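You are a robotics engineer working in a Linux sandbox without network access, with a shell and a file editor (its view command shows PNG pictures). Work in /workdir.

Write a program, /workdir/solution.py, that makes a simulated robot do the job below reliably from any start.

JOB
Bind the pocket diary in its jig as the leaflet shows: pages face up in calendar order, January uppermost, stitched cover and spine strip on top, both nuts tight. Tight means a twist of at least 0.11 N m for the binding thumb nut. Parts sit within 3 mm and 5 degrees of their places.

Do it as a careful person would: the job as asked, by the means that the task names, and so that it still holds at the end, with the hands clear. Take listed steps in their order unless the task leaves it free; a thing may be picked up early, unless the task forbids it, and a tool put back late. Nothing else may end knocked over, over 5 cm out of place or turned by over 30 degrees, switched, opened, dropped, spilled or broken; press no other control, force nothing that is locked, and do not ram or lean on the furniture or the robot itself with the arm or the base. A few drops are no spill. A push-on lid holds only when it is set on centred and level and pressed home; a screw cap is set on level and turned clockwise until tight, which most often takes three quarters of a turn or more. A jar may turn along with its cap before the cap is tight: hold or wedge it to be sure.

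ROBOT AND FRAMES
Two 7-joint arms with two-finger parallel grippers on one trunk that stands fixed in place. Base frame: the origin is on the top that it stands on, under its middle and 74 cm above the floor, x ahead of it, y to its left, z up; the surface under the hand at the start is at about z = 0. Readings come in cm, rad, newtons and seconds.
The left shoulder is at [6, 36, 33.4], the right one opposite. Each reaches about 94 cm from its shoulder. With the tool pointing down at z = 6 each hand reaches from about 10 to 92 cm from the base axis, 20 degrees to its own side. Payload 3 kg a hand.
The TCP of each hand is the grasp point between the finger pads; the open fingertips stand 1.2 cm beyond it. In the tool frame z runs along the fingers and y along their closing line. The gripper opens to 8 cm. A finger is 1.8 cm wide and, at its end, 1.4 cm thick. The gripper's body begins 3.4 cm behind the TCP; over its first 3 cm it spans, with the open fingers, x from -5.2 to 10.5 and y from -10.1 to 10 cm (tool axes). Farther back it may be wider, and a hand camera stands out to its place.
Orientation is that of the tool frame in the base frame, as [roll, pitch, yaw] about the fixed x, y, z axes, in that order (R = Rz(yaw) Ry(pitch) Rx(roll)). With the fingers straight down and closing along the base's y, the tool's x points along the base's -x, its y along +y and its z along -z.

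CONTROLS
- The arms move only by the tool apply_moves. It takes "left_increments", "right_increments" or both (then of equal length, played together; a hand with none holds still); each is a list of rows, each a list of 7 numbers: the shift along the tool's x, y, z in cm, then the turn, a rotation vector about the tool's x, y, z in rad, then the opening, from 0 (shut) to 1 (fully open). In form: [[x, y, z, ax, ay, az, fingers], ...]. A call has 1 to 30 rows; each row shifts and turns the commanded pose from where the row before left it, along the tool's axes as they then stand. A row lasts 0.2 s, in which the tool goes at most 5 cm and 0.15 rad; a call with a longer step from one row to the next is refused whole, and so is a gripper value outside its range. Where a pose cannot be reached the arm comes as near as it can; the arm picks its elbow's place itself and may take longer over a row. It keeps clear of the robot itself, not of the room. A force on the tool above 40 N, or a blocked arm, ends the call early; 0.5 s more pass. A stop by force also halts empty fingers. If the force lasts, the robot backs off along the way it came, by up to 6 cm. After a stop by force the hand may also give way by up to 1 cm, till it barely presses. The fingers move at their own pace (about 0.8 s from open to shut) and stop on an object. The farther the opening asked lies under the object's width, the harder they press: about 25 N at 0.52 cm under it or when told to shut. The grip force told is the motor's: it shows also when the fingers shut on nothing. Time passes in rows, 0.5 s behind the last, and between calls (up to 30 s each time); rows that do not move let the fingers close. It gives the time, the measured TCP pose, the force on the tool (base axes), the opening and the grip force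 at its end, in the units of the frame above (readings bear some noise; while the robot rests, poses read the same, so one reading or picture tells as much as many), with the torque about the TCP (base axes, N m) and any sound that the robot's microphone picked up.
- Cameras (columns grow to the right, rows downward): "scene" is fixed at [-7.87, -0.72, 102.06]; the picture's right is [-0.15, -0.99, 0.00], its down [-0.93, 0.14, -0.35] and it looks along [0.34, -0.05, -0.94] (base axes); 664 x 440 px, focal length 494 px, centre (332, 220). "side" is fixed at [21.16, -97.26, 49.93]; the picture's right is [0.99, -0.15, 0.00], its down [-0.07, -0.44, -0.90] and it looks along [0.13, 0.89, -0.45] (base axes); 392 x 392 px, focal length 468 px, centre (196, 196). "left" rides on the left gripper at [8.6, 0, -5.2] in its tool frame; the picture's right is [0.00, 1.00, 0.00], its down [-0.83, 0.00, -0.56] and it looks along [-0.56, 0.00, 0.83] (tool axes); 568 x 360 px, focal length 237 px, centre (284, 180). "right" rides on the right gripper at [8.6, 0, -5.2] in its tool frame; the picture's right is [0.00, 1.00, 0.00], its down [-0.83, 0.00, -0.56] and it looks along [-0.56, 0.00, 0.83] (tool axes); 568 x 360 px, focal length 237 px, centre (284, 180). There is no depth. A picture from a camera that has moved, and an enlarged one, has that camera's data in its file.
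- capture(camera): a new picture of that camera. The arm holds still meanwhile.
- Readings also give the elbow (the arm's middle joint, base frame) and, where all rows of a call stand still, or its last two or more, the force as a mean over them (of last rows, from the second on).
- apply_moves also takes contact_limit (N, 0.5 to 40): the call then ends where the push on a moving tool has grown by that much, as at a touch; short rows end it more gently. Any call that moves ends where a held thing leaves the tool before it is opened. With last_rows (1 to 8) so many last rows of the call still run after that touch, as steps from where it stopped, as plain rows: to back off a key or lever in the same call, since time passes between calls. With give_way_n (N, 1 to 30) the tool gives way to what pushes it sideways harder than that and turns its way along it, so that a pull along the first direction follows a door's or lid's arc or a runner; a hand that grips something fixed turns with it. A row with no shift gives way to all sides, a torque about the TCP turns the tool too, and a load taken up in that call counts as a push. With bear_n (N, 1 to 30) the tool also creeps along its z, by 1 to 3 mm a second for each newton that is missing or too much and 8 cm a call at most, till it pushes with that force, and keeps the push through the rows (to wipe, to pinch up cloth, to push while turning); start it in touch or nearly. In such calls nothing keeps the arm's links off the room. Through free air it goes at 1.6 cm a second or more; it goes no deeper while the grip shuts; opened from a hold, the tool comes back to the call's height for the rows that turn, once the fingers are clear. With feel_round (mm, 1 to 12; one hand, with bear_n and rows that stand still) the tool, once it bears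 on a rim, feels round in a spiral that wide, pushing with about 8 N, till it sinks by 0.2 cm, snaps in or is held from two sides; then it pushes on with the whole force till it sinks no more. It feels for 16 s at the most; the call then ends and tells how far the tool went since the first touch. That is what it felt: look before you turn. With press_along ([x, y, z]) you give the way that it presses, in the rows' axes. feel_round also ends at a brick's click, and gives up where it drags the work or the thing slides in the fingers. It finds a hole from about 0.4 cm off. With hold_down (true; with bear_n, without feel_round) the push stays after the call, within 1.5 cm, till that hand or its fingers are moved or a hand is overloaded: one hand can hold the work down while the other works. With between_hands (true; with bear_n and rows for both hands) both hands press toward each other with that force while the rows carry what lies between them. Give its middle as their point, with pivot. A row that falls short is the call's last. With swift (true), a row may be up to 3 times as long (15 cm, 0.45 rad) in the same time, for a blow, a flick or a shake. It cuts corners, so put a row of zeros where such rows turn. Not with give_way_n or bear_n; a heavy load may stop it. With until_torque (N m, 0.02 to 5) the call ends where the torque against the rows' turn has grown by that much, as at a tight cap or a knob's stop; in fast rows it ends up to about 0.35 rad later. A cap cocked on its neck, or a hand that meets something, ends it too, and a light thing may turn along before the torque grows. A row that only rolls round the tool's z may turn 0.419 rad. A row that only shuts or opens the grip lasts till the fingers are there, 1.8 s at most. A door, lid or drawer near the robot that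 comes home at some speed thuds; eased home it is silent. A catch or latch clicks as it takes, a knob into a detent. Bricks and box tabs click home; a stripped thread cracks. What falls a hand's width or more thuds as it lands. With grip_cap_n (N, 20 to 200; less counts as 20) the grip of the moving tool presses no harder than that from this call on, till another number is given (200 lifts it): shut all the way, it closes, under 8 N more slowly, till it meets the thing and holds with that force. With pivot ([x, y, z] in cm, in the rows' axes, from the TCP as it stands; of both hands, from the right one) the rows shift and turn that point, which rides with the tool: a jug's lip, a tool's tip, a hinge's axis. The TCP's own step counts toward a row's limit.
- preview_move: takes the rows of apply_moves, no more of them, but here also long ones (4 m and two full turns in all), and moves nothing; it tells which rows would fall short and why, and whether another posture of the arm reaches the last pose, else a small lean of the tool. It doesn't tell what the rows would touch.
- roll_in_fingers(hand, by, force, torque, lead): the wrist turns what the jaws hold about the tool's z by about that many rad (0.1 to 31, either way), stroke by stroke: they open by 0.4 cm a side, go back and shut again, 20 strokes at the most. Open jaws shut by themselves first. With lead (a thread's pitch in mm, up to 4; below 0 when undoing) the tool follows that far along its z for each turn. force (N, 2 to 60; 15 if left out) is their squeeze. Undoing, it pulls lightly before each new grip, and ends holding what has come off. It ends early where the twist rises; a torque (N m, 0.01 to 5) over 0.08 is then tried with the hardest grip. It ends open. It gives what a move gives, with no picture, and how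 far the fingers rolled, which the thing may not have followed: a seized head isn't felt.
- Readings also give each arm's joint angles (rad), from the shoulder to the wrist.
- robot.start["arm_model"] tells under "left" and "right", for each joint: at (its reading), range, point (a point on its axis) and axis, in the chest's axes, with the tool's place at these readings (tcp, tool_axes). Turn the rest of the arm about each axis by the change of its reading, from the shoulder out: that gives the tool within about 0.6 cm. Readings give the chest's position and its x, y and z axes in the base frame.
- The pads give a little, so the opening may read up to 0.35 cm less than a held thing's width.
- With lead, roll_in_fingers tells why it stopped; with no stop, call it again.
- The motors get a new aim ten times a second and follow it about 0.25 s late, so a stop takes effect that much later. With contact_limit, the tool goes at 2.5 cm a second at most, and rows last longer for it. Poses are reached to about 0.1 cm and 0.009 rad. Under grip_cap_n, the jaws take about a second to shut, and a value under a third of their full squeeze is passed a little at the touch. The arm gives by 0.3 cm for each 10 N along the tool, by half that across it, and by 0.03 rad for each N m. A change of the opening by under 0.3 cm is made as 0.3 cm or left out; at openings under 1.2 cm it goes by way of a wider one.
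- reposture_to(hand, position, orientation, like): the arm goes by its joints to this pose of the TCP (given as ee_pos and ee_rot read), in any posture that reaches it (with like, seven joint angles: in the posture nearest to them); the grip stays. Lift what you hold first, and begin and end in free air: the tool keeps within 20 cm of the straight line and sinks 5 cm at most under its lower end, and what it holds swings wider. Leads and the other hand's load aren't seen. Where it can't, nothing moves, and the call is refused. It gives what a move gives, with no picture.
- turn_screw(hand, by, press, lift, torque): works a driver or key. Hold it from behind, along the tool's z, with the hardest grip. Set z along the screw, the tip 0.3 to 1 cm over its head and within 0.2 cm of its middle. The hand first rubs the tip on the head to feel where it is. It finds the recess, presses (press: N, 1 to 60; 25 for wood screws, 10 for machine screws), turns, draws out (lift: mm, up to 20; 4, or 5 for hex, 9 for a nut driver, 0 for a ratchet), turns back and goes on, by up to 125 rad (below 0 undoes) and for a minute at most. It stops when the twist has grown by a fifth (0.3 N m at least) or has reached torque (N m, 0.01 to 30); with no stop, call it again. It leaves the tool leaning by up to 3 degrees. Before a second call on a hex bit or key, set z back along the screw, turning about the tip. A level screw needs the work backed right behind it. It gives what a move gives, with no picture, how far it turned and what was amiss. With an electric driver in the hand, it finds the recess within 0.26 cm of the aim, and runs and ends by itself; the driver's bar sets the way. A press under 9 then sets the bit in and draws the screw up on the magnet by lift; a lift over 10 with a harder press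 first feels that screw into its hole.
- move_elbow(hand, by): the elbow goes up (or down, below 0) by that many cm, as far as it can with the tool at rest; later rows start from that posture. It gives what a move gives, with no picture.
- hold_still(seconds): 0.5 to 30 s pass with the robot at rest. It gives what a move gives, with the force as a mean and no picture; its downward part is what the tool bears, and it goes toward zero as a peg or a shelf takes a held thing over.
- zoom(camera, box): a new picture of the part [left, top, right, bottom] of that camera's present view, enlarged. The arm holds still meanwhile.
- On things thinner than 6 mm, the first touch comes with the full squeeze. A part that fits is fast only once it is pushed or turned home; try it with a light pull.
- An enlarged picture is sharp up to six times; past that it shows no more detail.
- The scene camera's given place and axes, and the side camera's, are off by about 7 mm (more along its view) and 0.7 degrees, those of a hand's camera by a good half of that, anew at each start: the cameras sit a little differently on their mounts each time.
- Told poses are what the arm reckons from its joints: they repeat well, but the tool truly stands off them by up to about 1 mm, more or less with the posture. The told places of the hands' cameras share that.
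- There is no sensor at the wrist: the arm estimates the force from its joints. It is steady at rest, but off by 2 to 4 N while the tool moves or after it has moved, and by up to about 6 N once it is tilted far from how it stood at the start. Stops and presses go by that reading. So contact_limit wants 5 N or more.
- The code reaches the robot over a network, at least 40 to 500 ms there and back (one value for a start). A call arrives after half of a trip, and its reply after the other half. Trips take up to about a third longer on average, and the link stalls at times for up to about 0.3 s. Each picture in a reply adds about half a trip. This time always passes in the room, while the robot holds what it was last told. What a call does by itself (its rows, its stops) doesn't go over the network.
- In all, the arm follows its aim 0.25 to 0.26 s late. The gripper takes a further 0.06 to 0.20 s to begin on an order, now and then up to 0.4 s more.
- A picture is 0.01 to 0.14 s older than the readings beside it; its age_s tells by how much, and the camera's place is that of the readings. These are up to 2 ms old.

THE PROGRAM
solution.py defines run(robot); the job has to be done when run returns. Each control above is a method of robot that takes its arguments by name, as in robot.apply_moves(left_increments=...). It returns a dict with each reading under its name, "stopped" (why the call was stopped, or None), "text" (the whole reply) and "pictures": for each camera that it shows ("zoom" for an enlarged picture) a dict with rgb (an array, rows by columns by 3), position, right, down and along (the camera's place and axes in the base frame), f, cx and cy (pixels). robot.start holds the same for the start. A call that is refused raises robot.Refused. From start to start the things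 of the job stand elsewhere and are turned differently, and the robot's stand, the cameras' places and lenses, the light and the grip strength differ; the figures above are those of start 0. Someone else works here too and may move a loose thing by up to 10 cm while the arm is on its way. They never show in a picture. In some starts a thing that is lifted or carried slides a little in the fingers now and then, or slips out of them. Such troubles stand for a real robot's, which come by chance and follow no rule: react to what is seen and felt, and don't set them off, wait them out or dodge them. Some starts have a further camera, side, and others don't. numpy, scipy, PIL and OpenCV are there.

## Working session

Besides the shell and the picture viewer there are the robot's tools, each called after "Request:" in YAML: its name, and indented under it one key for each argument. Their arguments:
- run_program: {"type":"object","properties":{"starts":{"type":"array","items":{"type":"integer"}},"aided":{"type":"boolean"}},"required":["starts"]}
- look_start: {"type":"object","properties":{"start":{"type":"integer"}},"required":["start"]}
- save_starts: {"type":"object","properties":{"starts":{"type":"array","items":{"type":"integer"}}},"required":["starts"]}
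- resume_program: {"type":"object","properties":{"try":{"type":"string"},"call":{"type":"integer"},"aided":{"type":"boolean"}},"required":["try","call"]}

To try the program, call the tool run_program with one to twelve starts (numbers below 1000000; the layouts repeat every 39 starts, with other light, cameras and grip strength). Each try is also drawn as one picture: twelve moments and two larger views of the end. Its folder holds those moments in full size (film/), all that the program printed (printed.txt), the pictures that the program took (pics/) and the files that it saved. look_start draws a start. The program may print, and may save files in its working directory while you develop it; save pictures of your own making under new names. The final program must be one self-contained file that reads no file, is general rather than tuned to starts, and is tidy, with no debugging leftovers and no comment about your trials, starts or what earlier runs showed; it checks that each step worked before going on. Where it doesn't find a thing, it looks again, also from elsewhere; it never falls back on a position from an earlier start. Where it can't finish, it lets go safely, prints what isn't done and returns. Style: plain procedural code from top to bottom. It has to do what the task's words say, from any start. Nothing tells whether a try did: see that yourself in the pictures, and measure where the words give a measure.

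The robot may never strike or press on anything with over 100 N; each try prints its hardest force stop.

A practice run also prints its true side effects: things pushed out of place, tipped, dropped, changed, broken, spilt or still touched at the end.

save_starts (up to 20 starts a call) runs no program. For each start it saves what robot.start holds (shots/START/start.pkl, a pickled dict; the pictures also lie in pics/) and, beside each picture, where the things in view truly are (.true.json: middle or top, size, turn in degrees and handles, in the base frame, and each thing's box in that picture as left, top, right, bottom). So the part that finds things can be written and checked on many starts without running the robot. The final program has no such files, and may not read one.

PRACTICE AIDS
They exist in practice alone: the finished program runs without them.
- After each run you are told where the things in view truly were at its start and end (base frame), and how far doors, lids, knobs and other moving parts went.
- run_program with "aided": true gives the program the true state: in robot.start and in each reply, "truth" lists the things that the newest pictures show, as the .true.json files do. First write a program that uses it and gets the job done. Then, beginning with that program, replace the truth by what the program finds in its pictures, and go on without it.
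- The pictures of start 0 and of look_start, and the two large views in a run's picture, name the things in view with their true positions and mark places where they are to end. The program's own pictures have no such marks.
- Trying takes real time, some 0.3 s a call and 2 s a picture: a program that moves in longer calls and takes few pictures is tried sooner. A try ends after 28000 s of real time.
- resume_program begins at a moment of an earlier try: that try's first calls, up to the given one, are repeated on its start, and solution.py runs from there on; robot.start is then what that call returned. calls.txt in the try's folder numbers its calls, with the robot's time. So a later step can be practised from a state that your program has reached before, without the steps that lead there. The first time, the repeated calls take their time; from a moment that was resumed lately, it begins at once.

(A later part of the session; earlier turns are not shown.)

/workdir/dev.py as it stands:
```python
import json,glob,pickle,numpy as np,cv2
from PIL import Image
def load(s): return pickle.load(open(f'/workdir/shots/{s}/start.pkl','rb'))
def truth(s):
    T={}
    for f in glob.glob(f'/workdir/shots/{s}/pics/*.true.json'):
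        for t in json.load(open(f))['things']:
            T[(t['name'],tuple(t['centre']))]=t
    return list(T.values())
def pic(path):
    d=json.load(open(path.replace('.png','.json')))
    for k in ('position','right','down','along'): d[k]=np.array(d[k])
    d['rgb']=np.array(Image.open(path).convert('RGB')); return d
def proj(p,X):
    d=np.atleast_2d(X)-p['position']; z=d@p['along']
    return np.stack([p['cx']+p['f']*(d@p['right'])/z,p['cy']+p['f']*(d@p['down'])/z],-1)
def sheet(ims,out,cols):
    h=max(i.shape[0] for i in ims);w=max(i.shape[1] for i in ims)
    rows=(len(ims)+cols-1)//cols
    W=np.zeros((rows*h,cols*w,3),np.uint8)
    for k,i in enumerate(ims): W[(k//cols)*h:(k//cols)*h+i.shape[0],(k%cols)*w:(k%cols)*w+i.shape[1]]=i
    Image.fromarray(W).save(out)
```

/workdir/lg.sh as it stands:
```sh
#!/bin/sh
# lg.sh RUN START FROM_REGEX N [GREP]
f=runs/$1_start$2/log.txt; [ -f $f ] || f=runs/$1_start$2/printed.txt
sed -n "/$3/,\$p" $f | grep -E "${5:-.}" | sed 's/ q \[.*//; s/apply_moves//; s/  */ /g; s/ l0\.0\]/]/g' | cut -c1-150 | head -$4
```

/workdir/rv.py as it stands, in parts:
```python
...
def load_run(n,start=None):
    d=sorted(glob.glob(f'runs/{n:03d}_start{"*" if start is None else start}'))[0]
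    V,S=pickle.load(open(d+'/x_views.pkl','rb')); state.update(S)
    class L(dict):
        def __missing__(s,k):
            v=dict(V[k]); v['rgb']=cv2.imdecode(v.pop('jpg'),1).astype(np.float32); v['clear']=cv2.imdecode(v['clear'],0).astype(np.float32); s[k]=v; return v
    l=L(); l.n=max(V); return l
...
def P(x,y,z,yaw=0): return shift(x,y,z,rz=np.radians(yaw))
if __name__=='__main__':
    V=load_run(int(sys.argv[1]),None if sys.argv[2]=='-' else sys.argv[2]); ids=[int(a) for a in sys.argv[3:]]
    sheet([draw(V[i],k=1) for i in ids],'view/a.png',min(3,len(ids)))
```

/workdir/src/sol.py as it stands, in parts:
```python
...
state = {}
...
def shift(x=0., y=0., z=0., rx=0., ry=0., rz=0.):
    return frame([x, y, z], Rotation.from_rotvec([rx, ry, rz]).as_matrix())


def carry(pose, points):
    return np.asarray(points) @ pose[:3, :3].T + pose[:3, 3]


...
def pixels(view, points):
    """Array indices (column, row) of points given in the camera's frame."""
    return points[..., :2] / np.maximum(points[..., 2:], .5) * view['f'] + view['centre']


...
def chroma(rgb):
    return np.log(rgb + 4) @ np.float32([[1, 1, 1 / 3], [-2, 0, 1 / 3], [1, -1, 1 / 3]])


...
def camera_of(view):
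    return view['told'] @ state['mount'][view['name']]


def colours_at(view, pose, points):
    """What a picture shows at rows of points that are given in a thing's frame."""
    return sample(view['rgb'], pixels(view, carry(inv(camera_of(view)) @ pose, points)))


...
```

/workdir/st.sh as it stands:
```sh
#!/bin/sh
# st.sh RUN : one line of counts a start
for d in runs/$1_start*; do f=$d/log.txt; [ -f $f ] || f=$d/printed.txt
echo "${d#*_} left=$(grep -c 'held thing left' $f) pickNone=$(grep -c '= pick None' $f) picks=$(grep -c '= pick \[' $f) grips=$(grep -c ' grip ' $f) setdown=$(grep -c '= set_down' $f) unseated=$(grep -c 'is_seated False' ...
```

Request:
run_program:
  starts: [257,258,259,260,261,262,263,264,265,266,267,268]
  aided: true

```text
start 257: the program ran to its end; ended at 875 s after 511 calls; force stops 0; side effects: none; picture: runs/071_start257/film.png
truly, at the start (base frame, cm): back cover middle [36.1, 18.5, 4.1], turned -78.0 degrees; purple page block middle [21.3, -22.7, 2.2], turned -86.0 degrees; orange page block middle [20.7, 24.5, 2.2], turned -78.0 degrees; blue page block middle [34.4, -12.7, 2.2], turned -86.0 degrees; yellow page block middle [22.5, 15.7, 2.2], turned -78.0 degrees; green page block middle [35.1, -21.7, 2.2], turned -86.0 degrees; pink page block middle [34.2, 27.3, 2.2], turned -78.0 degrees; stitched front cover middle [20.7, -13.8, 2.2], turned -86.0 degrees; spine strip middle [31.6, -33.0, 1.8], turned -90.0 degrees; binding thumb nut middle [28.5, -40.0, 0.6], turned -63.0 degrees; binding thumb nut middle [2.4, -21.4, 0.6], turned -66.0 degrees; leaflet middle [57.7, 3.6, 13.3], turned -82.0 degrees; gathering board middle [27.9, -17.7, 1.0], turned -86.0 degrees; strip rest middle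 [26.6, -33.0, 0.8], turned -90.0 degrees
truly, at the end (base frame, cm): back cover middle [26.6, 0.0, 4.7], turned -90.0 degrees; purple page block middle [26.7, 0.0, 3.1], turned -90.0 degrees; orange page block middle [26.7, 0.0, 3.5], turned -90.0 degrees; blue page block middle [26.7, 0.0, 3.9], turned -90.0 degrees; yellow page block middle [26.7, 0.0, 4.3], turned -89.0 degrees; green page block middle [26.7, 0.0, 4.7], turned -90.0 degrees; pink page block middle [26.7, 0.0, 5.1], turned -90.0 degrees; stitched front cover middle [26.7, 0.0, 5.4], turned -90.0 degrees; spine strip middle [26.7, 1.8, 5.8], turned -90.0 degrees; binding thumb nut middle [29.9, 1.9, 6.6], turned 151.0 degrees; binding thumb nut middle [23.3, 1.9, 6.6], turned 139.0 degrees
The diary is bound and both nuts are tight.

start 258: the program ran to its end; ended at 785 s after 453 calls; force stops 0; side effects: none; picture: runs/071_start258/film.png
truly, at the start (base frame, cm): back cover middle [41.3, 14.3, 4.1], turned -100.0 degrees; purple page block middle [25.2, -23.6, 2.2], turned -82.0 degrees; orange page block middle [29.4, 25.7, 2.2], turned -100.0 degrees; blue page block middle [37.6, -12.8, 2.2], turned -82.0 degrees; yellow page block middle [27.8, 16.9, 2.2], turned -100.0 degrees; green page block middle [38.8, -21.7, 2.2], turned -82.0 degrees; pink page block middle [43.0, 23.2, 2.2], turned -100.0 degrees; stitched front cover middle [23.9, -14.8, 2.2], turned -82.0 degrees; spine strip middle [36.6, -33.0, 1.8], turned -90.0 degrees; binding thumb nut middle [13.2, -18.1, 0.6], turned 24.0 degrees; binding thumb nut middle [36.6, -43.0, 0.6], turned 170.0 degrees; cotton reel middle [67.6, -50.0, 2.8], turned -90.0 degrees; gathering board middle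 [35.3, 20.0, 1.0], turned -100.0 degrees; leaflet middle [63.3, 1.2, 13.3], turned -90.0 degrees; cotton reel middle [62.6, -57.0, 2.8], turned -90.0 degrees; strip rest middle [31.6, -33.0, 0.8], turned -90.0 degrees
truly, at the end (base frame, cm): back cover middle [31.6, 0.0, 4.7], turned -90.0 degrees; purple page block middle [31.6, 0.0, 3.1], turned -90.0 degrees; orange page block middle [31.6, 0.0, 3.5], turned -90.0 degrees; blue page block middle [31.6, 0.0, 3.9], turned -90.0 degrees; yellow page block middle [31.6, 0.0, 4.3], turned -90.0 degrees; green page block middle [31.6, 0.0, 4.7], turned -90.0 degrees; pink page block middle [31.6, 0.0, 5.1], turned -90.0 degrees; stitched front cover middle [31.7, -0.1, 5.4], turned -90.0 degrees; spine strip middle [31.7, 1.8, 5.8], turned -90.0 degrees; binding thumb nut middle [34.9, 1.9, 6.6], turned -8.0 degrees; binding thumb nut middle [28.3, 1.9, 6.6], turned -13.0 degrees
The diary is bound and both nuts are tight.

start 259: the program ran to its end; ended at 865 s after 503 calls; force stops 0; side effects: none; picture: runs/071_start259/film.png
truly, at the start (base frame, cm): back cover middle [38.9, 18.3, 4.1], turned -102.0 degrees; purple page block middle [27.6, -15.5, 2.2], turned -90.0 degrees; orange page block middle [27.3, 30.0, 2.2], turned -102.0 degrees; blue page block middle [41.4, -6.6, 2.2], turned -90.0 degrees; yellow page block middle [25.4, 21.2, 2.2], turned -102.0 degrees; green page block middle [41.4, -15.6, 2.2], turned -90.0 degrees; pink page block middle [40.8, 27.2, 2.2], turned -102.0 degrees; stitched front cover middle [27.6, -6.6, 2.2], turned -90.0 degrees; spine strip middle [39.1, -27.3, 1.8], turned -81.0 degrees; binding thumb nut middle [16.3, -2.9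, 0.6], turned 108.0 degrees; binding thumb nut middle [8.8, -20.6, 0.6], turned -167.0 degrees; leaflet middle [62.0, -3.7, 13.3], turned -89.0 degrees; gathering board middle [34.5, -11.1, 1.0], turned -90.0 degrees; gathering board middle [33.1, 24.2, 1.0], turned -102.0 degrees; strip rest middle [34.1, -28.1, 0.8], turned -81.0 degrees; cotton reel middle [67.6, -45.0, 2.8], turned -90.0 degrees
truly, at the end (base frame, cm): back cover middle [31.6, 5.0, 4.7], turned -90.0 degrees; purple page block middle [31.7, 5.0, 3.1], turned -90.0 degrees; orange page block middle [31.7, 5.0, 3.5], turned -90.0 degrees; blue page block middle [31.6, 5.0, 3.9], turned -90.0 degrees; yellow page block middle [31.6, 5.0, 4.3], turned -90.0 degrees; green page block middle [31.6, 5.0, 4.7], turned -90.0 degrees; pink page block middle [31.6, 5.0, 5.1], turned -90.0 degrees; stitched front cover middle [31.6, 5.0, 5.4], turned -90.0 degrees; spine strip middle [31.6, 6.9, 5.8], turned -90.0 degrees; binding thumb nut middle [34.9, 6.9, 6.6], turned 97.0 degrees; binding thumb nut middle [28.3, 6.9, 6.6], turned -25.0 degrees
The diary is bound and both nuts are tight.

start 260: the program ran to its end; ended at 894 s after 486 calls; force stops 0; side effects: none; picture: runs/071_start260/film.png
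truly, at the start (base frame, cm): back cover middle [30.1, 9.8, 4.1], turned -122.0 degrees; purple page block middle [21.7, -26.5, 2.2], turned -95.0 degrees; orange page block middle [23.1, 24.7, 2.2], turned -122.0 degrees; blue page block middle [36.2, -18.7, 2.2], turned -95.0 degrees; yellow page block middle [18.4, 17.1, 2.2], turned -122.0 degrees; green page block middle [35.5, -27.6, 2.2], turned -95.0 degrees; pink page block middle [34.8, 17.5, 2.2], turned -122.0 degrees; stitched front cover middle [22.5, -17.6, 2.2], turned -95.0 degrees; spine strip middle [33.1, -37.9, 1.8], turned -90.0 degrees; binding thumb nut middle [43.0, -50.3, 0.6], turned 4.0 degrees; binding thumb nut middle [42.3, -41.5, 0.6], turned -126.0 degrees; leaflet middle [61.1, 3.5, 13.3], turned -89.0 degrees; gathering board middle [29.0, -22.6, 1.0], turned -95.0 degrees; cotton reel middle [67.6, -55.0, 2.8], turned -90.0 degrees; strip rest middle [28.1, -37.9, 0.8], turned -90.0 degrees; gathering board middle [26.6, 17.2, 1.0], turned -122.0 degrees
truly, at the end (base frame, cm): back cover middle [31.6, -5.0, 4.7], turned -90.0 degrees; purple page block middle [31.6, -5.0, 3.1], turned -90.0 degrees; orange page block middle [31.6, -5.0, 3.5], turned -90.0 degrees; blue page block middle [31.6, -4.9, 3.9], turned -90.0 degrees; yellow page block middle [31.6, -5.0, 4.3], turned -90.0 degrees; green page block middle [31.6, -5.0, 4.7], turned -90.0 degrees; pink page block middle [31.6, -5.0, 5.1], turned -90.0 degrees; stitched front cover middle [31.6, -5.0, 5.4], turned -90.0 degrees; spine strip middle [31.6, -3.1, 5.8], turned -90.0 degrees; binding thumb nut middle [28.3, -3.1, 6.6], turned -34.0 degrees; binding thumb nut middle [34.9, -3.1, 6.6], turned 44.0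 degrees
The diary is bound and both nuts are tight.

start 261: the program ran to its end; ended at 1105 s after 596 calls; force stops 0; side effects: none; picture: runs/071_start261/film.png
truly, at the start (base frame, cm): back cover middle [39.4, 29.3, 4.1], turned -115.0 degrees; purple page block middle [16.9, -4.8, 2.2], turned -98.0 degrees; orange page block middle [30.7, 43.3, 2.2], turned -115.0 degrees; blue page block middle [31.8, 2.1, 2.2], turned -98.0 degrees; yellow page block middle [26.9, 35.1, 2.2], turned -115.0 degrees; green page block middle [30.5, -6.8, 2.2], turned -98.0 degrees; pink page block middle [43.2, 37.5, 2.2], turned -115.0 degrees; stitched front cover middle [18.2, 4.1, 2.2], turned -98.0 degrees; spine strip middle [42.5, -20.5, 1.8], turned -87.0 degrees; binding thumb nut middle [48.0, 11.6, 0.6], turned -85.0 degrees; binding thumb nut middle [6.6, -15.4, 0.6], turned 95.0 degrees; leaflet middle [64.9, 14.1, 13.3], turned -91.0 degrees; gathering board middle [35.1, 36.2, 1.0], turned -115.0 degrees; gathering board middle [24.4, -1.4, 1.0], turned -98.0 degrees; strip rest middle [37.5, -20.8, 0.8], turned -87.0 degrees
truly, at the end (base frame, cm): back cover middle [31.6, 15.0, 4.7], turned -90.0 degrees; purple page block middle [31.7, 15.0, 3.1], turned -90.0 degrees; orange page block middle [31.7, 15.0, 3.5], turned -90.0 degrees; blue page block middle [31.7, 15.0, 3.9], turned -90.0 degrees; yellow page block middle [31.7, 15.0, 4.3], turned -90.0 degrees; green page block middle [31.7, 15.0, 4.7], turned -90.0 degrees; pink page block middle [31.7, 15.0, 5.1], turned -90.0 degrees; stitched front cover middle [31.6, 14.9, 5.4], turned -91.0 degrees; spine strip middle [31.7, 16.8, 5.8], turned -91.0 degrees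; binding thumb nut middle [28.3, 16.9, 6.6], turned 118.0 degrees; binding thumb nut middle [34.9, 16.9, 6.6], turned -64.0 degrees
The diary is bound and both nuts are tight.

start 262: the program ran to its end; ended at 953 s after 490 calls; force stops 0; side effects: none; picture: runs/071_start262/film.png
truly, at the start (base frame, cm): back cover middle [36.0, -8.1, 4.1], turned -80.0 degrees; purple page block middle [23.2, -45.2, 2.2], turned -97.0 degrees; orange page block middle [20.9, -1.5, 2.2], turned -80.0 degrees; blue page block middle [38.0, -37.9, 2.2], turned -97.0 degrees; yellow page block middle [22.4, -10.4, 2.2], turned -80.0 degrees; green page block middle [36.9, -46.8, 2.2], turned -97.0 degrees; pink page block middle [34.5, 0.8, 2.2], turned -80.0 degrees; stitched front cover middle [24.3, -36.3, 2.2], turned -97.0 degrees; spine strip middle [40.2, -56.8, 1.8], turned -82.0 degrees; binding thumb nut middle [14.0, -52.7, 0.6], turned 131.0 degrees; binding thumb nut middle [49.6, -36.4, 0.6], turned 116.0 degrees; leaflet middle [63.5, -30.6, 13.3], turned -89.0 degrees; strip rest middle [35.2, -57.5, 0.8], turned -82.0 degrees; gathering board middle [28.4, -4.9, 1.0], turned -80.0 degrees; gathering board middle [30.6, -41.6, 1.0], turned -97.0 degrees
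truly, at the end (base frame, cm): back cover middle [31.6, -25.0, 4.7], turned -90.0 degrees; purple page block middle [31.7, -25.0, 3.1], turned -90.0 degrees; orange page block middle [31.6, -25.0, 3.5], turned -90.0 degrees; blue page block middle [31.6, -25.0, 3.9], turned -90.0 degrees; yellow page block middle [31.6, -25.0, 4.3], turned -90.0 degrees; green page block middle [31.7, -25.0, 4.7], turned -90.0 degrees; pink page block middle [31.6, -25.0, 5.1], turned -90.0 degrees; stitched front cover middle [31.7, -25.1, 5.4], turned -90.0 degrees; spine strip middle [31.6, -23.2, 5.8], turned -90.0 degrees; binding thumb nut middle [28.3, -23.1, 6.6], turned 78.0 degrees; binding thumb nut middle [34.9, -23.1, 6.6], turned 77.0 degrees
The diary is bound and both nuts are tight.

start 263: the program ran to its end; ended at 1152 s after 546 calls; force stops 0; side effects: none; picture: runs/071_start263/film.png
truly, at the start (base frame, cm): back cover middle [39.1, -4.0, 4.1], turned -61.0 degrees; purple page block middle [24.0, -49.2, 2.2], turned -87.0 degrees; orange page block middle [22.6, -2.8, 2.2], turned -61.0 degrees; blue page block middle [37.4, -39.6, 2.2], turned -87.0 degrees; yellow page block middle [27.0, -10.7, 2.2], turned -61.0 degrees; green page block middle [37.8, -48.6, 2.2], turned -87.0 degrees; pink page block middle [34.7, 3.9, 2.2], turned -61.0 degrees; stitched front cover middle [23.6, -40.3, 2.2], turned -87.0 degrees; spine strip middle [40.7, -61.9, 1.8], turned -101.0 degrees; binding thumb nut middle [25.6, -61.0, 1.2], turned -124.0 degrees; binding thumb nut middle [10.2, -55.7, 0.6], turned -54.0 degrees; leaflet middle [61.1, -30.1, 13.3], turned -84.0 degrees; gathering board middle [30.9, -3.4, 1.0],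 turned -61.0 degrees
truly, at the end (base frame, cm): back cover middle [31.6, -25.0, 4.7], turned -90.0 degrees; purple page block middle [31.6, -25.0, 3.1], turned -90.0 degrees; orange page block middle [31.6, -24.9, 3.5], turned -90.0 degrees; blue page block middle [31.6, -24.9, 3.9], turned -90.0 degrees; yellow page block middle [31.6, -25.0, 4.3], turned -89.0 degrees; green page block middle [31.7, -25.0, 4.7], turned -89.0 degrees; pink page block middle [31.6, -25.0, 5.1], turned -89.0 degrees; stitched front cover middle [31.6, -25.0, 5.4], turned -89.0 degrees; spine strip middle [31.6, -23.2, 5.8], turned -90.0 degrees; binding thumb nut middle [34.9, -23.1, 6.6], turned -160.0 degrees; binding thumb nut middle [28.3, -23.1, 6.6], turned -92.0 degrees
The diary is bound and both nuts are tight.

start 264: the program ran to its end; ended at 919 s after 475 calls; force stops 0; side effects: none; picture: runs/071_start264/film.png
truly, at the start (base frame, cm): back cover middle [30.6, 10.9, 4.1], turned -74.0 degrees; purple page block middle [23.6, -28.0, 2.2], turned -88.0 degrees; orange page block middle [14.8, 15.7, 2.2], turned -74.0 degrees; blue page block middle [37.1, -18.5, 2.2], turned -88.0 degrees; yellow page block middle [17.3, 7.1, 2.2], turned -74.0 degrees; green page block middle [37.4, -27.5, 2.2], turned -88.0 degrees; pink page block middle [28.1, 19.6, 2.2], turned -74.0 degrees; stitched front cover middle [23.3, -19.0, 2.2], turned -88.0 degrees; spine strip middle [39.7, -40.2, 1.8], turned -87.0 degrees; binding thumb nut middle [8.4, -1.6, 0.6], turned 51.0 degrees; binding thumb nut middle [50.7, -24.2, 0.6], turned -59.0 degrees; leaflet middle [63.8, -7.5, 13.3], turned -89.0 degrees; gathering board middle [30.3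, -23.3, 1.0], turned -88.0 degrees; strip rest middle [34.8, -40.4, 0.8], turned -87.0 degrees; cotton reel middle [67.6, -55.0, 2.8], turned -90.0 degrees; cotton reel middle [62.6, -62.0, 2.8], turned -90.0 degrees
truly, at the end (base frame, cm): back cover middle [31.6, -5.0, 4.7], turned -89.0 degrees; purple page block middle [31.5, -4.9, 3.1], turned -90.0 degrees; orange page block middle [31.5, -4.9, 3.5], turned -90.0 degrees; blue page block middle [31.6, -4.9, 3.9], turned -89.0 degrees; yellow page block middle [31.5, -4.9, 4.3], turned -89.0 degrees; green page block middle [31.5, -4.9, 4.7], turned -90.0 degrees; pink page block middle [31.5, -4.9, 5.1], turned -90.0 degrees; stitched front cover middle [31.5, -5.0, 5.4], turned -90.0 degrees; spine strip middle [31.5, -3.1, 5.8], turned -90.0 degrees; binding thumb nut middle [28.3, -3.1, 6.6], turned -13.0 degrees; binding thumb nut middle [34.9, -3.1, 6.6], turned 124.0 degrees
The diary is bound and both nuts are tight.

start 265: the program ran to its end; ended at 874 s after 512 calls; force stops 0; side effects: none; picture: runs/071_start265/film.png
truly, at the start (base frame, cm): back cover middle [35.1, 11.8, 4.1], turned -80.0 degrees; purple page block middle [24.7, -27.1, 2.2], turned -88.0 degrees; orange page block middle [19.9, 18.4, 2.2], turned -80.0 degrees; blue page block middle [38.1, -17.5, 2.2], turned -88.0 degrees; yellow page block middle [21.5, 9.6, 2.2], turned -80.0 degrees; green page block middle [38.5, -26.5, 2.2], turned -88.0 degrees; pink page block middle [33.5, 20.8, 2.2], turned -80.0 degrees; stitched front cover middle [24.3, -18.2, 2.2], turned -88.0 degrees; spine strip middle [33.5, -42.5, 1.8], turned -91.0 degrees; binding thumb nut middle [11.1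, -24.5, 0.6], turned -63.0 degrees; binding thumb nut middle [28.0, -34.1, 0.6], turned -18.0 degrees; leaflet middle [57.6, 1.9, 13.3], turned -92.0 degrees; gathering board middle [31.4, -22.4, 1.0], turned -88.0 degrees; gathering board middle [27.5, 15.1, 1.0], turned -80.0 degrees; strip rest middle [28.5, -42.4, 0.8], turned -91.0 degrees; cotton reel middle [67.6, -55.0, 2.8], turned -90.0 degrees
truly, at the end (base frame, cm): back cover middle [31.6, -5.0, 4.7], turned -90.0 degrees; purple page block middle [31.6, -5.0, 3.1], turned -90.0 degrees; orange page block middle [31.7, -5.0, 3.5], turned -90.0 degrees; blue page block middle [31.6, -5.0, 3.9], turned -90.0 degrees; yellow page block middle [31.7, -5.0, 4.3], turned -90.0 degrees; green page block middle [31.7, -5.1, 4.7], turned -90.0 degrees; pink page block middle [31.7, -5.1, 5.1], turned -90.0 degrees; stitched front cover middle [31.7, -5.1, 5.4], turned -90.0 degrees; spine strip middle [31.7, -3.2, 5.8], turned -90.0 degrees; binding thumb nut middle [34.9, -3.1, 6.6], turned -35.0 degrees; binding thumb nut middle [28.3, -3.1, 6.6], turned -36.0 degrees
The diary is bound and both nuts are tight.

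start 266: the program ran to its end; ended at 1027 s after 512 calls; force stops 0; side effects: none; picture: runs/071_start266/film.png
truly, at the start (base frame, cm): back cover middle [41.9, 31.5, 4.1], turned -63.0 degrees; purple page block middle [16.2, -9.3, 2.2], turned -102.0 degrees; orange page block middle [25.5, 33.4, 2.2], turned -63.0 degrees; blue page block middle [31.5, -3.2, 2.2], turned -102.0 degrees; yellow page block middle [29.6, 25.3, 2.2], turned -63.0 degrees; green page block middle [29.7, -12.0, 2.2], turned -102.0 degrees; pink page block middle [37.8, 39.6, 2.2], turned -63.0 degrees; stitched front cover middle [18.0, -0.5, 2.2], turned -102.0 degrees; spine strip middle [33.4, -21.9, 1.8], turned -89.0 degrees; binding thumb nut middle [52.4, -19.2, 0.6], turned -115.0 degrees; binding thumb nut middle [28.2, -29.6, 0.6], turned 145.0 degrees; leaflet middle [61.4, 14.3, 13.3], turned -91.0 degrees; gathering board middle [33.7, 32.4, 1.0], turned -63.0 degrees
truly, at the end (base frame, cm): back cover middle [31.6, 10.0, 4.7], turned -90.0 degrees; purple page block middle [31.7, 10.0, 3.1], turned -90.0 degrees; orange page block middle [31.6, 10.0, 3.5], turned -90.0 degrees; blue page block middle [31.7, 10.0, 3.9], turned -90.0 degrees; yellow page block middle [31.7, 10.0, 4.3], turned -90.0 degrees; green page block middle [31.7, 10.0, 4.7], turned -90.0 degrees; pink page block middle [31.7, 10.0, 5.1], turned -90.0 degrees; stitched front cover middle [31.6, 9.9, 5.4], turned -90.0 degrees; spine strip middle [31.7, 11.8, 5.8], turned -90.0 degrees; binding thumb nut middle [28.3, 11.9, 6.6], turned -57.0 degrees; binding thumb nut middle [34.9, 11.9, 6.6], turned 115.0 degrees
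The diary is bound and both nuts are tight.

start 267: the program ran to its end; ended at 1179 s after 597 calls; force stops 1, the hardest at 40 N; side effects: none; picture: runs/071_start267/film.png
truly, at the start (base frame, cm): back cover middle [27.3, -11.8, 4.1], turned -104.0 degrees; purple page block middle [25.4, -47.9, 2.2], turned -93.0 degrees; orange page block middle [16.1, 0.3, 2.2], turned -104.0 degrees; blue page block middle [39.6, -39.6, 2.2], turned -93.0 degrees; yellow page block middle [13.9, -8.4, 2.2], turned -104.0 degrees; green page block middle [39.2, -48.5, 2.2], turned -93.0 degrees; pink page block middle [29.5, -3.0, 2.2], turned -104.0 degrees; stitched front cover middle [25.8, -39.0, 2.2], turned -93.0 degrees; spine strip middle [36.6, -58.0, 1.8], turned -90.0 degrees; binding thumb nut middle [11.9, -54.1, 0.6], turned 64.0 degrees; binding thumb nut middle [35.6, -68.0, 0.6], turned -38.0 degrees; leaflet middle [58.2, -27.3, 13.3], turned -94.0 degrees; gathering board middle [21.7, -5.8, 1.0], turned -104.0 degrees
truly, at the end (base frame, cm): back cover middle [31.6, -25.0, 4.7], turned -90.0 degrees; purple page block middle [31.6, -25.0, 3.1], turned -90.0 degrees; orange page block middle [31.6, -25.0, 3.5], turned -90.0 degrees; blue page block middle [31.6, -25.0, 3.9], turned -90.0 degrees; yellow page block middle [31.6, -25.0, 4.3], turned -89.0 degrees; green page block middle [31.7, -25.0, 4.7], turned -90.0 degrees; pink page block middle [31.6, -25.0, 5.1], turned -90.0 degrees; stitched front cover middle [31.6, -25.1, 5.4], turned -90.0 degrees; spine strip middle [31.6, -23.2, 5.8], turned -90.0 degrees; binding thumb nut middle [28.3, -23.1, 6.6], turned 33.0 degrees; binding thumb nut middle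 [34.9, -23.1, 6.6], turned -73.0 degrees
The diary is bound and both nuts are tight.

start 268: the program ran to its end; ended at 368 s after 135 calls; force stops 0; side effects: none; picture: runs/071_start268/film.png
truly, at the start (base frame, cm): back cover middle [37.4, 23.1, 4.1], turned -67.0 degrees; purple page block middle [22.3, -16.7, 2.2], turned -92.0 degrees; orange page block middle [21.1, 26.0, 2.2], turned -67.0 degrees; blue page block middle [36.3, -8.1, 2.2], turned -92.0 degrees; yellow page block middle [24.7, 17.7, 2.2], turned -67.0 degrees; green page block middle [36.1, -17.1, 2.2], turned -92.0 degrees; pink page block middle [33.8, 31.4, 2.2], turned -67.0 degrees; stitched front cover middle [22.5, -7.8, 2.2], turned -92.0 degrees; spine strip middle [41.1, -28.7, 1.8], turned -65.0 degrees; binding thumb nut middle [26.5, -31.5, 0.9], turned -143.0 degrees; binding thumb nut middle [38.4, -34.2, 0.8], turned -101.0 degrees; leaflet middle [58.0, 2.6, 13.3], turned -89.0 degrees; gathering board middle [29.3, 24.5, 1.0], turned -67.0 degrees; cotton reel middle [67.6, -45.0, 2.8], turned -90.0 degrees; strip rest middle [36.6, -30.8, 0.8], turned -65.0 degrees; cotton reel middle [62.6, -52.0, 2.8], turned -90.0 degrees
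truly, at the end (base frame, cm): back cover middle [33.2, 15.5, 2.8], turned 92.0 degrees; purple page block middle [22.3, -16.7, 2.2], turned -92.0 degrees; orange page block middle [21.1, 26.0, 2.2], turned -67.0 degrees; blue page block middle [36.3, -8.1, 2.2], turned -92.0 degrees; yellow page block middle [24.6, 17.9, 2.2], turned -64.0 degrees; green page block middle [36.1, -17.1, 2.2], turned -92.0 degrees; pink page block middle [33.8, 31.4, 2.2], turned -67.0 degrees; stitched front cover middle [22.5, -7.8, 2.2], turned -92.0 degrees; spine strip middle [41.1, -28.7, 1.8], turned -65.0 degrees; binding thumb nut middle [26.5, -31.5, 0.9], turned -143.0 degrees; binding thumb nut middle [38.4, -34.2, 0.8], turned -101.0 degrees
Not finished: the back cover was not found or could not be picked up. The diary still lacks: back cover, purple page block, orange page block, blue page block, yellow page block, green page block, pink page block, front cover, spine strip, two tight nuts.
```

```bash
cd /workdir; ./st.sh 071 | cut -c1-170; ./lg.sh 071 268 'thread back' 60 | cut -c1-130; python3 - <<'EOF'
exec(open('rv.py').read().split("if __name__")[0])
V=load_run(71,268)
ims=[]
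for i in range(15,V.n+1):
    v=V[i]
    if v['name']=='scene':
        c=pixels(v,carry(inv(camera_of(v)),[33,15,0])).astype(int); im=v['rgb'][c[1]-60:c[1]+60,c[0]-95:c[0]+95].astype(np.uint8); im=cv2.resize(im,(568,360),interpolation=cv2.INTER_CUBIC)
    else: im=v['rgb'].astype(np.uint8).copy()
    cv2.putText(im,str(i),(5,22),0,.8,(255,255,0),2); ims.append(im)
print(len(ims)); sheet(ims[:9],'view/a.png',3)
EOF
```

```text
start257 left=0 pickNone=0 picks=13 grips=13 setdown=2 unseated=0 missed=0 nostart=0 gone=0 rif=5 spiral=0 reach=0 surveys=2 | The diary is bound and both nuts are tight.
start258 left=0 pickNone=0 picks=11 grips=11 setdown=0 unseated=0 missed=0 nostart=0 gone=0 rif=5 spiral=0 reach=0 surveys=2 | The diary is bound and both nuts are tight.
start259 left=0 pickNone=0 picks=14 grips=15 setdown=2 unseated=0 missed=1 nostart=1 gone=0 rif=5 spiral=0 reach=0 surveys=4 | The diary is bound and both nuts are tight.
start260 left=1 pickNone=0 picks=14 grips=15 setdown=1 unseated=0 missed=0 nostart=2 gone=0 rif=5 spiral=1 reach=0 surveys=5 | The diary is bound and both nuts are tight.
start261 left=2 pickNone=1 picks=15 grips=22 setdown=2 unseated=2 missed=0 nostart=0 gone=0 rif=5 spiral=0 reach=0 surveys=6 | The diary is bound and both nuts are tight.
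start262 left=0 pickNone=0 picks=13 grips=13 setdown=2 unseated=0 missed=0 nostart=0 gone=0 rif=5 spiral=0 reach=0 surveys=2 | The diary is bound and both nuts are tight.
start263 left=0 pickNone=0 picks=14 grips=14 setdown=3 unseated=0 missed=0 nostart=0 gone=0 rif=5 spiral=0 reach=0 surveys=3 | The diary is bound and both nuts are tight.
start264 left=0 pickNone=0 picks=13 grips=13 setdown=2 unseated=0 missed=0 nostart=0 gone=0 rif=5 spiral=0 reach=0 surveys=2 | The diary is bound and both nuts are tight.
start265 left=0 pickNone=0 picks=13 grips=14 setdown=2 unseated=0 missed=0 nostart=0 gone=0 rif=5 spiral=0 reach=0 surveys=4 | The diary is bound and both nuts are tight.
start266 left=0 pickNone=0 picks=12 grips=13 setdown=1 unseated=0 missed=0 nostart=1 gone=0 rif=5 spiral=4 reach=0 surveys=3 | The diary is bound and both nuts are tight.
start267 left=2 pickNone=2 picks=17 grips=21 setdown=5 unseated=1 missed=0 nostart=0 gone=0 rif=5 spiral=0 reach=0 surveys=8 | The diary is bound and both nuts are tight.
start268 left=1 pickNone=6 picks=1 grips=12 setdown=0 unseated=1 missed=0 nostart=0 gone=0 rif=0 spiral=0 reach=0 surveys=3 | Not finished: the back cover was not found o
90s c51 thread back cover
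90s c52 ! stopped in row 7 (left hand): the held thing left [32.41, 7.28, 10.57] F [1.0, 2.0, 0.2] w 0.54 q 
92s c52 = thread None
92s c53 refine (v15) jig ([31.65 4.95 -0.02 y-0.1],0.91) d [-0. -0.02 -0.02] 
92s c53 refine (v15) back c ([31.65 4.95 2.58 y-0.1],0.00) d [-0. -0. 0.] T[33.2, 15.5] z-0.2 y182 l92
92s c53 = is_seated False
92s c53 fetch back cover
92s c53 spot v1 back c None 
92s c53 survey
102s c56 = survey v16
102s c56 spot v16 back c None 
102s c56 survey
102s c57 = survey v17
102s c57 spot v17 back c None 
102s c57 spot v17 back c None 
102s c57 spot v17 back c None 
117s c61 spot v18 back c None 
124s c64 spot v19 back c None 
130s c67 spot v20 back c None 
137s c70 spot v21 back c [59.50 -17.50 2.00 y0.0] T[33.2, 15.5] z-0.2 y182 l92
137s c70 pick back cover [59.50 -17.50 2.00 y0.0] None
137s c70 grip None previews 15
137s c70 plan_push back cover [59.50 -17.50 2.00 y0.0]
137s c70 = plan_push None
137s c70 = pick None
146s c73 spot v22 back c None 
153s c76 spot v23 back c [-8.00 9.75 2.00 y-90.0] T[33.2, 15.5] z-0.2 y182 l92
153s c76 pick back cover [-8.00 9.75 2.00 y-90.0] None
170s c81 grip left [0. 0.] (0, True) previews 19
176s c83 spot v24 back c None 
176s c83 spot v24 back c None 
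176s c83 spot v24 back c None 
176s c83 spot v24 back c None 
176s c83 spot v24 back c None 
176s c83 spot v24 back c None 
176s c83 = pick None
204s c89 spot v25 back c [26.25 -6.00 2.00 y-48.0] T[33.2, 15.5] z-0.2 y182 l92
204s c89 pick back cover [26.25 -6.00 2.00 y-48.0] None
204s c90 grip left [0. 0.] (0, True) previews 21
208s c92 spot v26 back c None 
208s c92 spot v26 back c None 
208s c92 spot v26 back c None 
208s c92 spot v26 back c None 
208s c92 spot v26 back c [19.75 -9.00 0.00 y84.0] T[33.2, 15.5] z-0.2 y182 l92
208s c92 refine (v26) back c ([19.12 -9.76 -1.04 y-95.8 l22.2],0.76) d [ 0.82 -0.55 -1.04] T[33.2, 15.5] z-0.2 y182 l92
208s c92 share 0.73
208s c92 grip None previews 21
208s c92 plan_push back cover [19.12 -9.76 -1.04 y-95.8 l22.2]
208s c93 = plan_push ([16.48 -16.89 1.51 y-165.8 l12.0],[14.28 -8.17 1.51 y-165.8 l12.0])
208s c93 push_clear back cover [19.12 -9.76 -1.04 y-95.8 l22.2] [16.48 -16.89 1.51 y-165.8 l12.0] [14.28 -8.17 1.51 y-165.8 l12.0]
223s c95 spot v27 back c [18.00 -7.50 -1.04 y-90.0] T[33.2, 15.5] z-0.2 y182 l92
223s c95 refine (v27) back c ([17.35 -7.29 -1.09 y-92.2 l0.9],0.42) d [-0.21 -0.65 -0.05] T[33.2, 15.5] z-0.2 y182 l92
223s c95 refine (v27) back c ([17.66 -6.97 -0.93 y-87.4 l7.2],0.44) d [-0.53 -0.34 -0.1 ] T[33.2, 15.5] z-0.2 y182 l92
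223s c95 refine (v27) back c ([17.30 -7.35 -1.11 y-93.0 l2.3],0.43) d [-0.15 -0.7 -0.07] T[33.2, 15.5] z-0.2 y182 l92
223s c95 refine (v27) back c ([17.54 -7.98 -0.64 y-96.0 l7.2],0.42) d [ 0.48 -0.15 0.6 ] T[33.2, 15.5] z-0.2 y182 l92
223s c95 refine (v27) back c ([18.81 -8.65 0.61 y-90.2 l2.5],0.40) d [ 0.29 -0.11 -0.14] T[33.2, 15.5] z-0.2 y182 l92
223s c95 refine (v27) back c ([18.31 -8.65 0.22 y-94.4 l4.5],0.38) d [ 0.29 -0.67 -0.45] T[33.2, 15.5] z-0.2 y182 l92
223s c95 refine (v27) back c ([18.00 -8.77 0.10 y-98.2 l10.9],0.41) d [ 0.41 -1.14 0.08] T[33.2, 15.5] z-0.2 y182 l92
223s c95 share 0.42
223s c95 = push_clear [17.35 -7.29 -1.09 y-92.2 l0.9]
24
```

View /workdir/view/a.png

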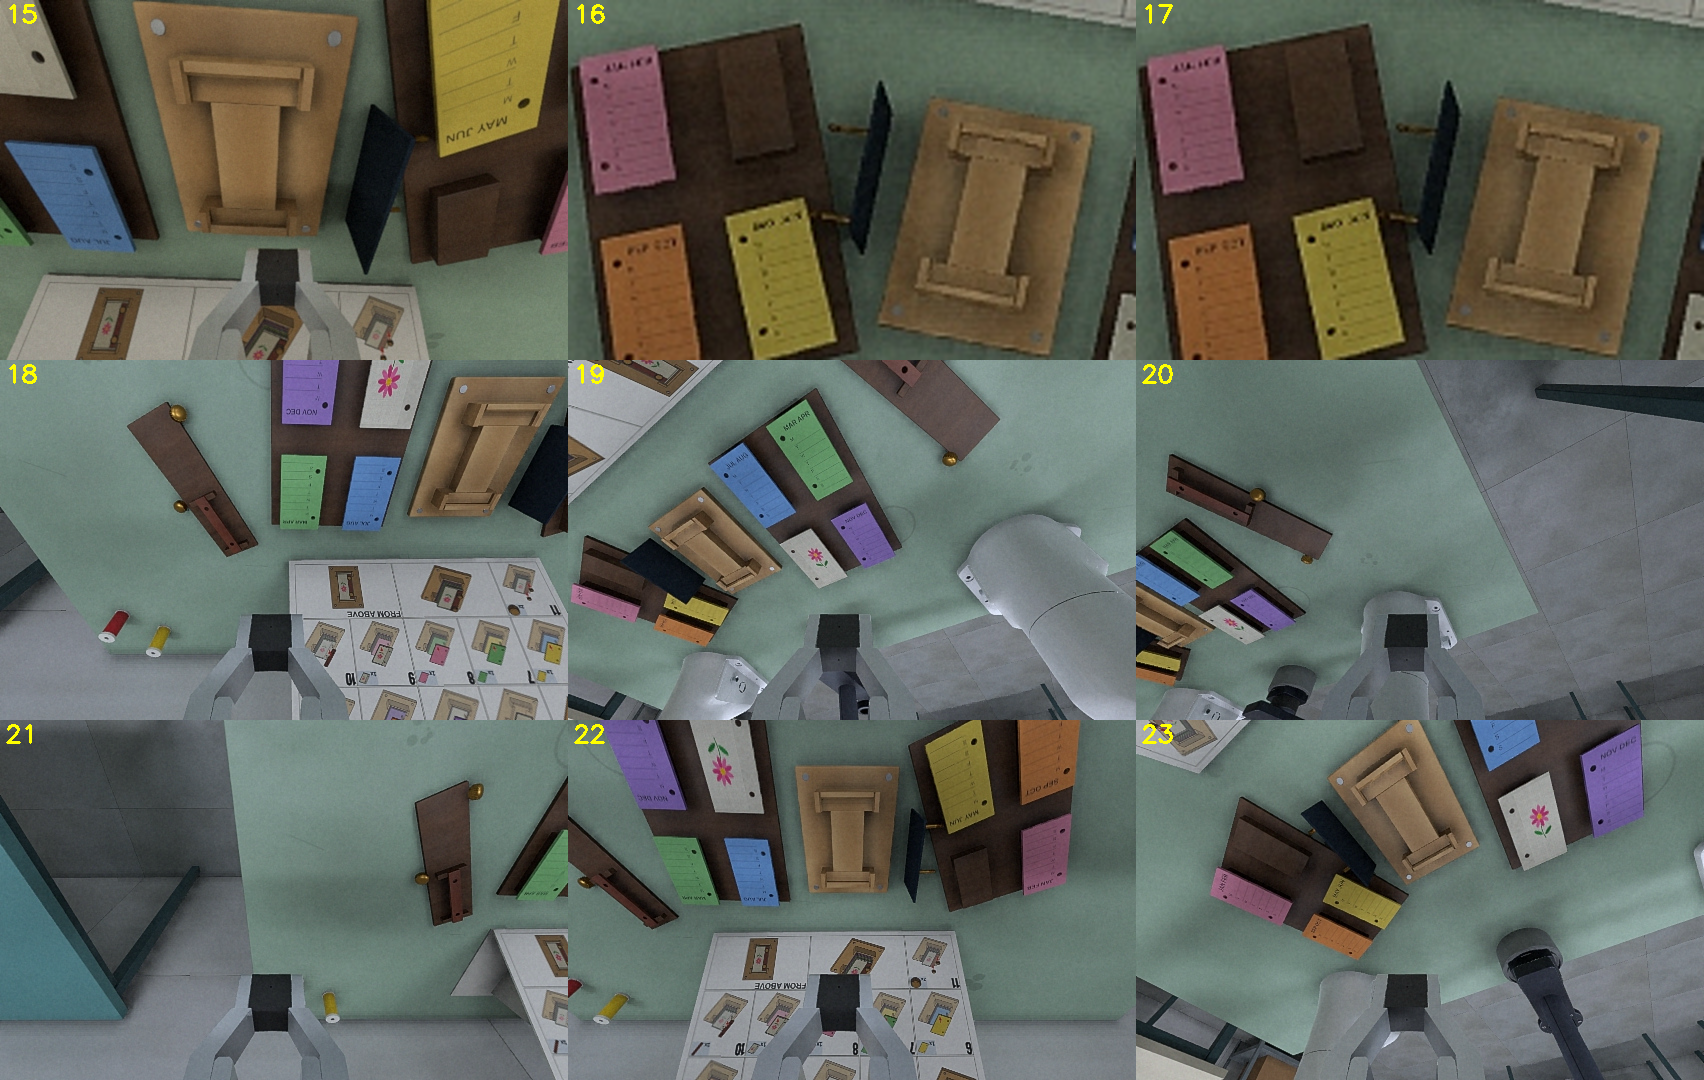

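```bash
cd /workdir && cat > t54.py <<'EOF'
exec(open('rv.py').read().split("if __name__")[0])
for run,s,ids,c,yaw in [(71,268,[15,16,18,19,22,23],(33.2,15.4),2),(67,246,None,(34.9,15.5),-5),(60,240,None,None,None)]:
    V=load_run(run,s)
    for i in ids or range(15,V.n+1):
        v=V[i]; t=[t for t in v['truth'] if 'back cover' in t['name']]
        if not t or t[0]['tilt']<60: continue
        t=t[0]; yaw=t['yaw']+90
        pose=P(*t['centre'][:2],0,yaw); e=carry(inv(pose),camera_of(v)[:3,3])
        pose=pose@shift(y=2*np.sign(e[1]))
        pts=np.array([[[x,0,z] for x in np.linspace(-3,3,10)] for z in (3,3.5,4,4.5)])
        col=colours_at(v,pose,pts).reshape(-1,3); ch=chroma(col)-state['mat'][v['name']]
        print(s,i,v['name'],e.round(0),np.median(col,0),np.median(ch,0),ch.std(0))
EOF
python3 t54.py
```

```text
268 15 left [10.  8. 16.] [11.828 15.973 19.586] [ 0.183 -0.409 -1.664] [0.095 0.055 0.126]
268 16 scene [ 34.  19. 100.] [10.652 16.616 19.43 ] [ 0.159 -0.42  -1.611] [0.096 0.079 0.09 ]
268 18 right [11. 35. 32.] [10.586 15.77  22.973] [ 0.207 -0.476 -1.659] [0.13  0.173 0.437]
268 19 right [-6. 41. 32.] [13.758 19.662 27.398] [ 0.194 -0.48  -1.487] [0.102 0.082 0.1  ]
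268 22 right [13. 10. 32.] [ 9.859 14.311 20.676] [ 0.212 -0.445 -1.738] [0.109 0.067 0.106]
268 23 right [-4. 16. 32.] [10.725 16.385 22.273] [ 0.189 -0.477 -1.665] [0.078 0.075 0.114]
246 15 scene [ 16.   8. 105.] [144.332 139.332 124.332] [ 0.278 -0.006  0.338] [0.014 0.021 0.165]
246 16 left [11. 12. 14.] [12.309 16.332 16.697] [ 0.176 -0.386 -1.637] [0.085 0.048 0.151]
246 17 left [11. 12. 14.] [11.652 15.728 16.219] [ 0.165 -0.401 -1.692] [0.102 0.051 0.139]
246 18 scene [ 16.   8. 105.] [12.945 16.623 17.04 ] [ 0.16  -0.37  -1.633] [0.101 0.054 0.109]
246 19 scene [ 16.   8. 105.] [12.675 16.84  17.352] [ 0.164 -0.385 -1.626] [0.061 0.054 0.094]
246 20 right [ 6. 72. 31.] [0. 0. 0.] [ 0.364 -0.16  -3.307] [0. 0. 0.]
246 21 right [-9. 74. 31.] [0. 0. 0.] [ 0.364 -0.16  -3.307] [0. 0. 0.]
246 22 right [-8. 39. 31.] [17.967 22.246 23.25 ] [ 0.212 -0.38  -1.472] [0.037 0.023 0.06 ]
246 23 right [ 7. 37. 31.] [0. 0. 0.] [ 0.364 -0.16  -3.307] [0.073 0.1   0.746]
246 24 right [12. 12. 31.] [19.056 23.953 24.611] [ 0.217 -0.368 -1.417] [0.032 0.019 0.057]
246 25 right [-3. 14. 31.] [17.438 21.82  22.67 ] [ 0.223 -0.374 -1.5  ] [0.037 0.02  0.073]
246 26 left [ 16. -38.  30.] [0. 0. 0.] [ 0.341 -0.147 -3.21 ] [0. 0. 0.]
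240 15 scene [ 34.  23. 100.] [167.104 166.107 157.816] [ 0.275 -0.021  0.349] [0.017 0.009 0.048]
240 16 left [11. 10. 16.] [14.047 18.047 19.047] [ 0.168 -0.356 -1.838] [0.028 0.031 0.097]
240 17 left [11. 10. 16.] [14.671 18.671 19.671] [ 0.171 -0.348 -1.808] [0.037 0.023 0.096]
240 18 scene [ 34.  23. 100.] [16.594 20.877 22.887] [ 0.205 -0.369 -1.606] [0.109 0.074 0.082]
240 19 scene [ 34.  23. 100.] [15.487 20.102 22.19 ] [ 0.19  -0.372 -1.631] [0.091 0.057 0.11 ]
240 20 right [10. 65. 32.] [0. 0. 0.] [ 0.312 -0.055 -3.416] [0. 0. 0.]
```

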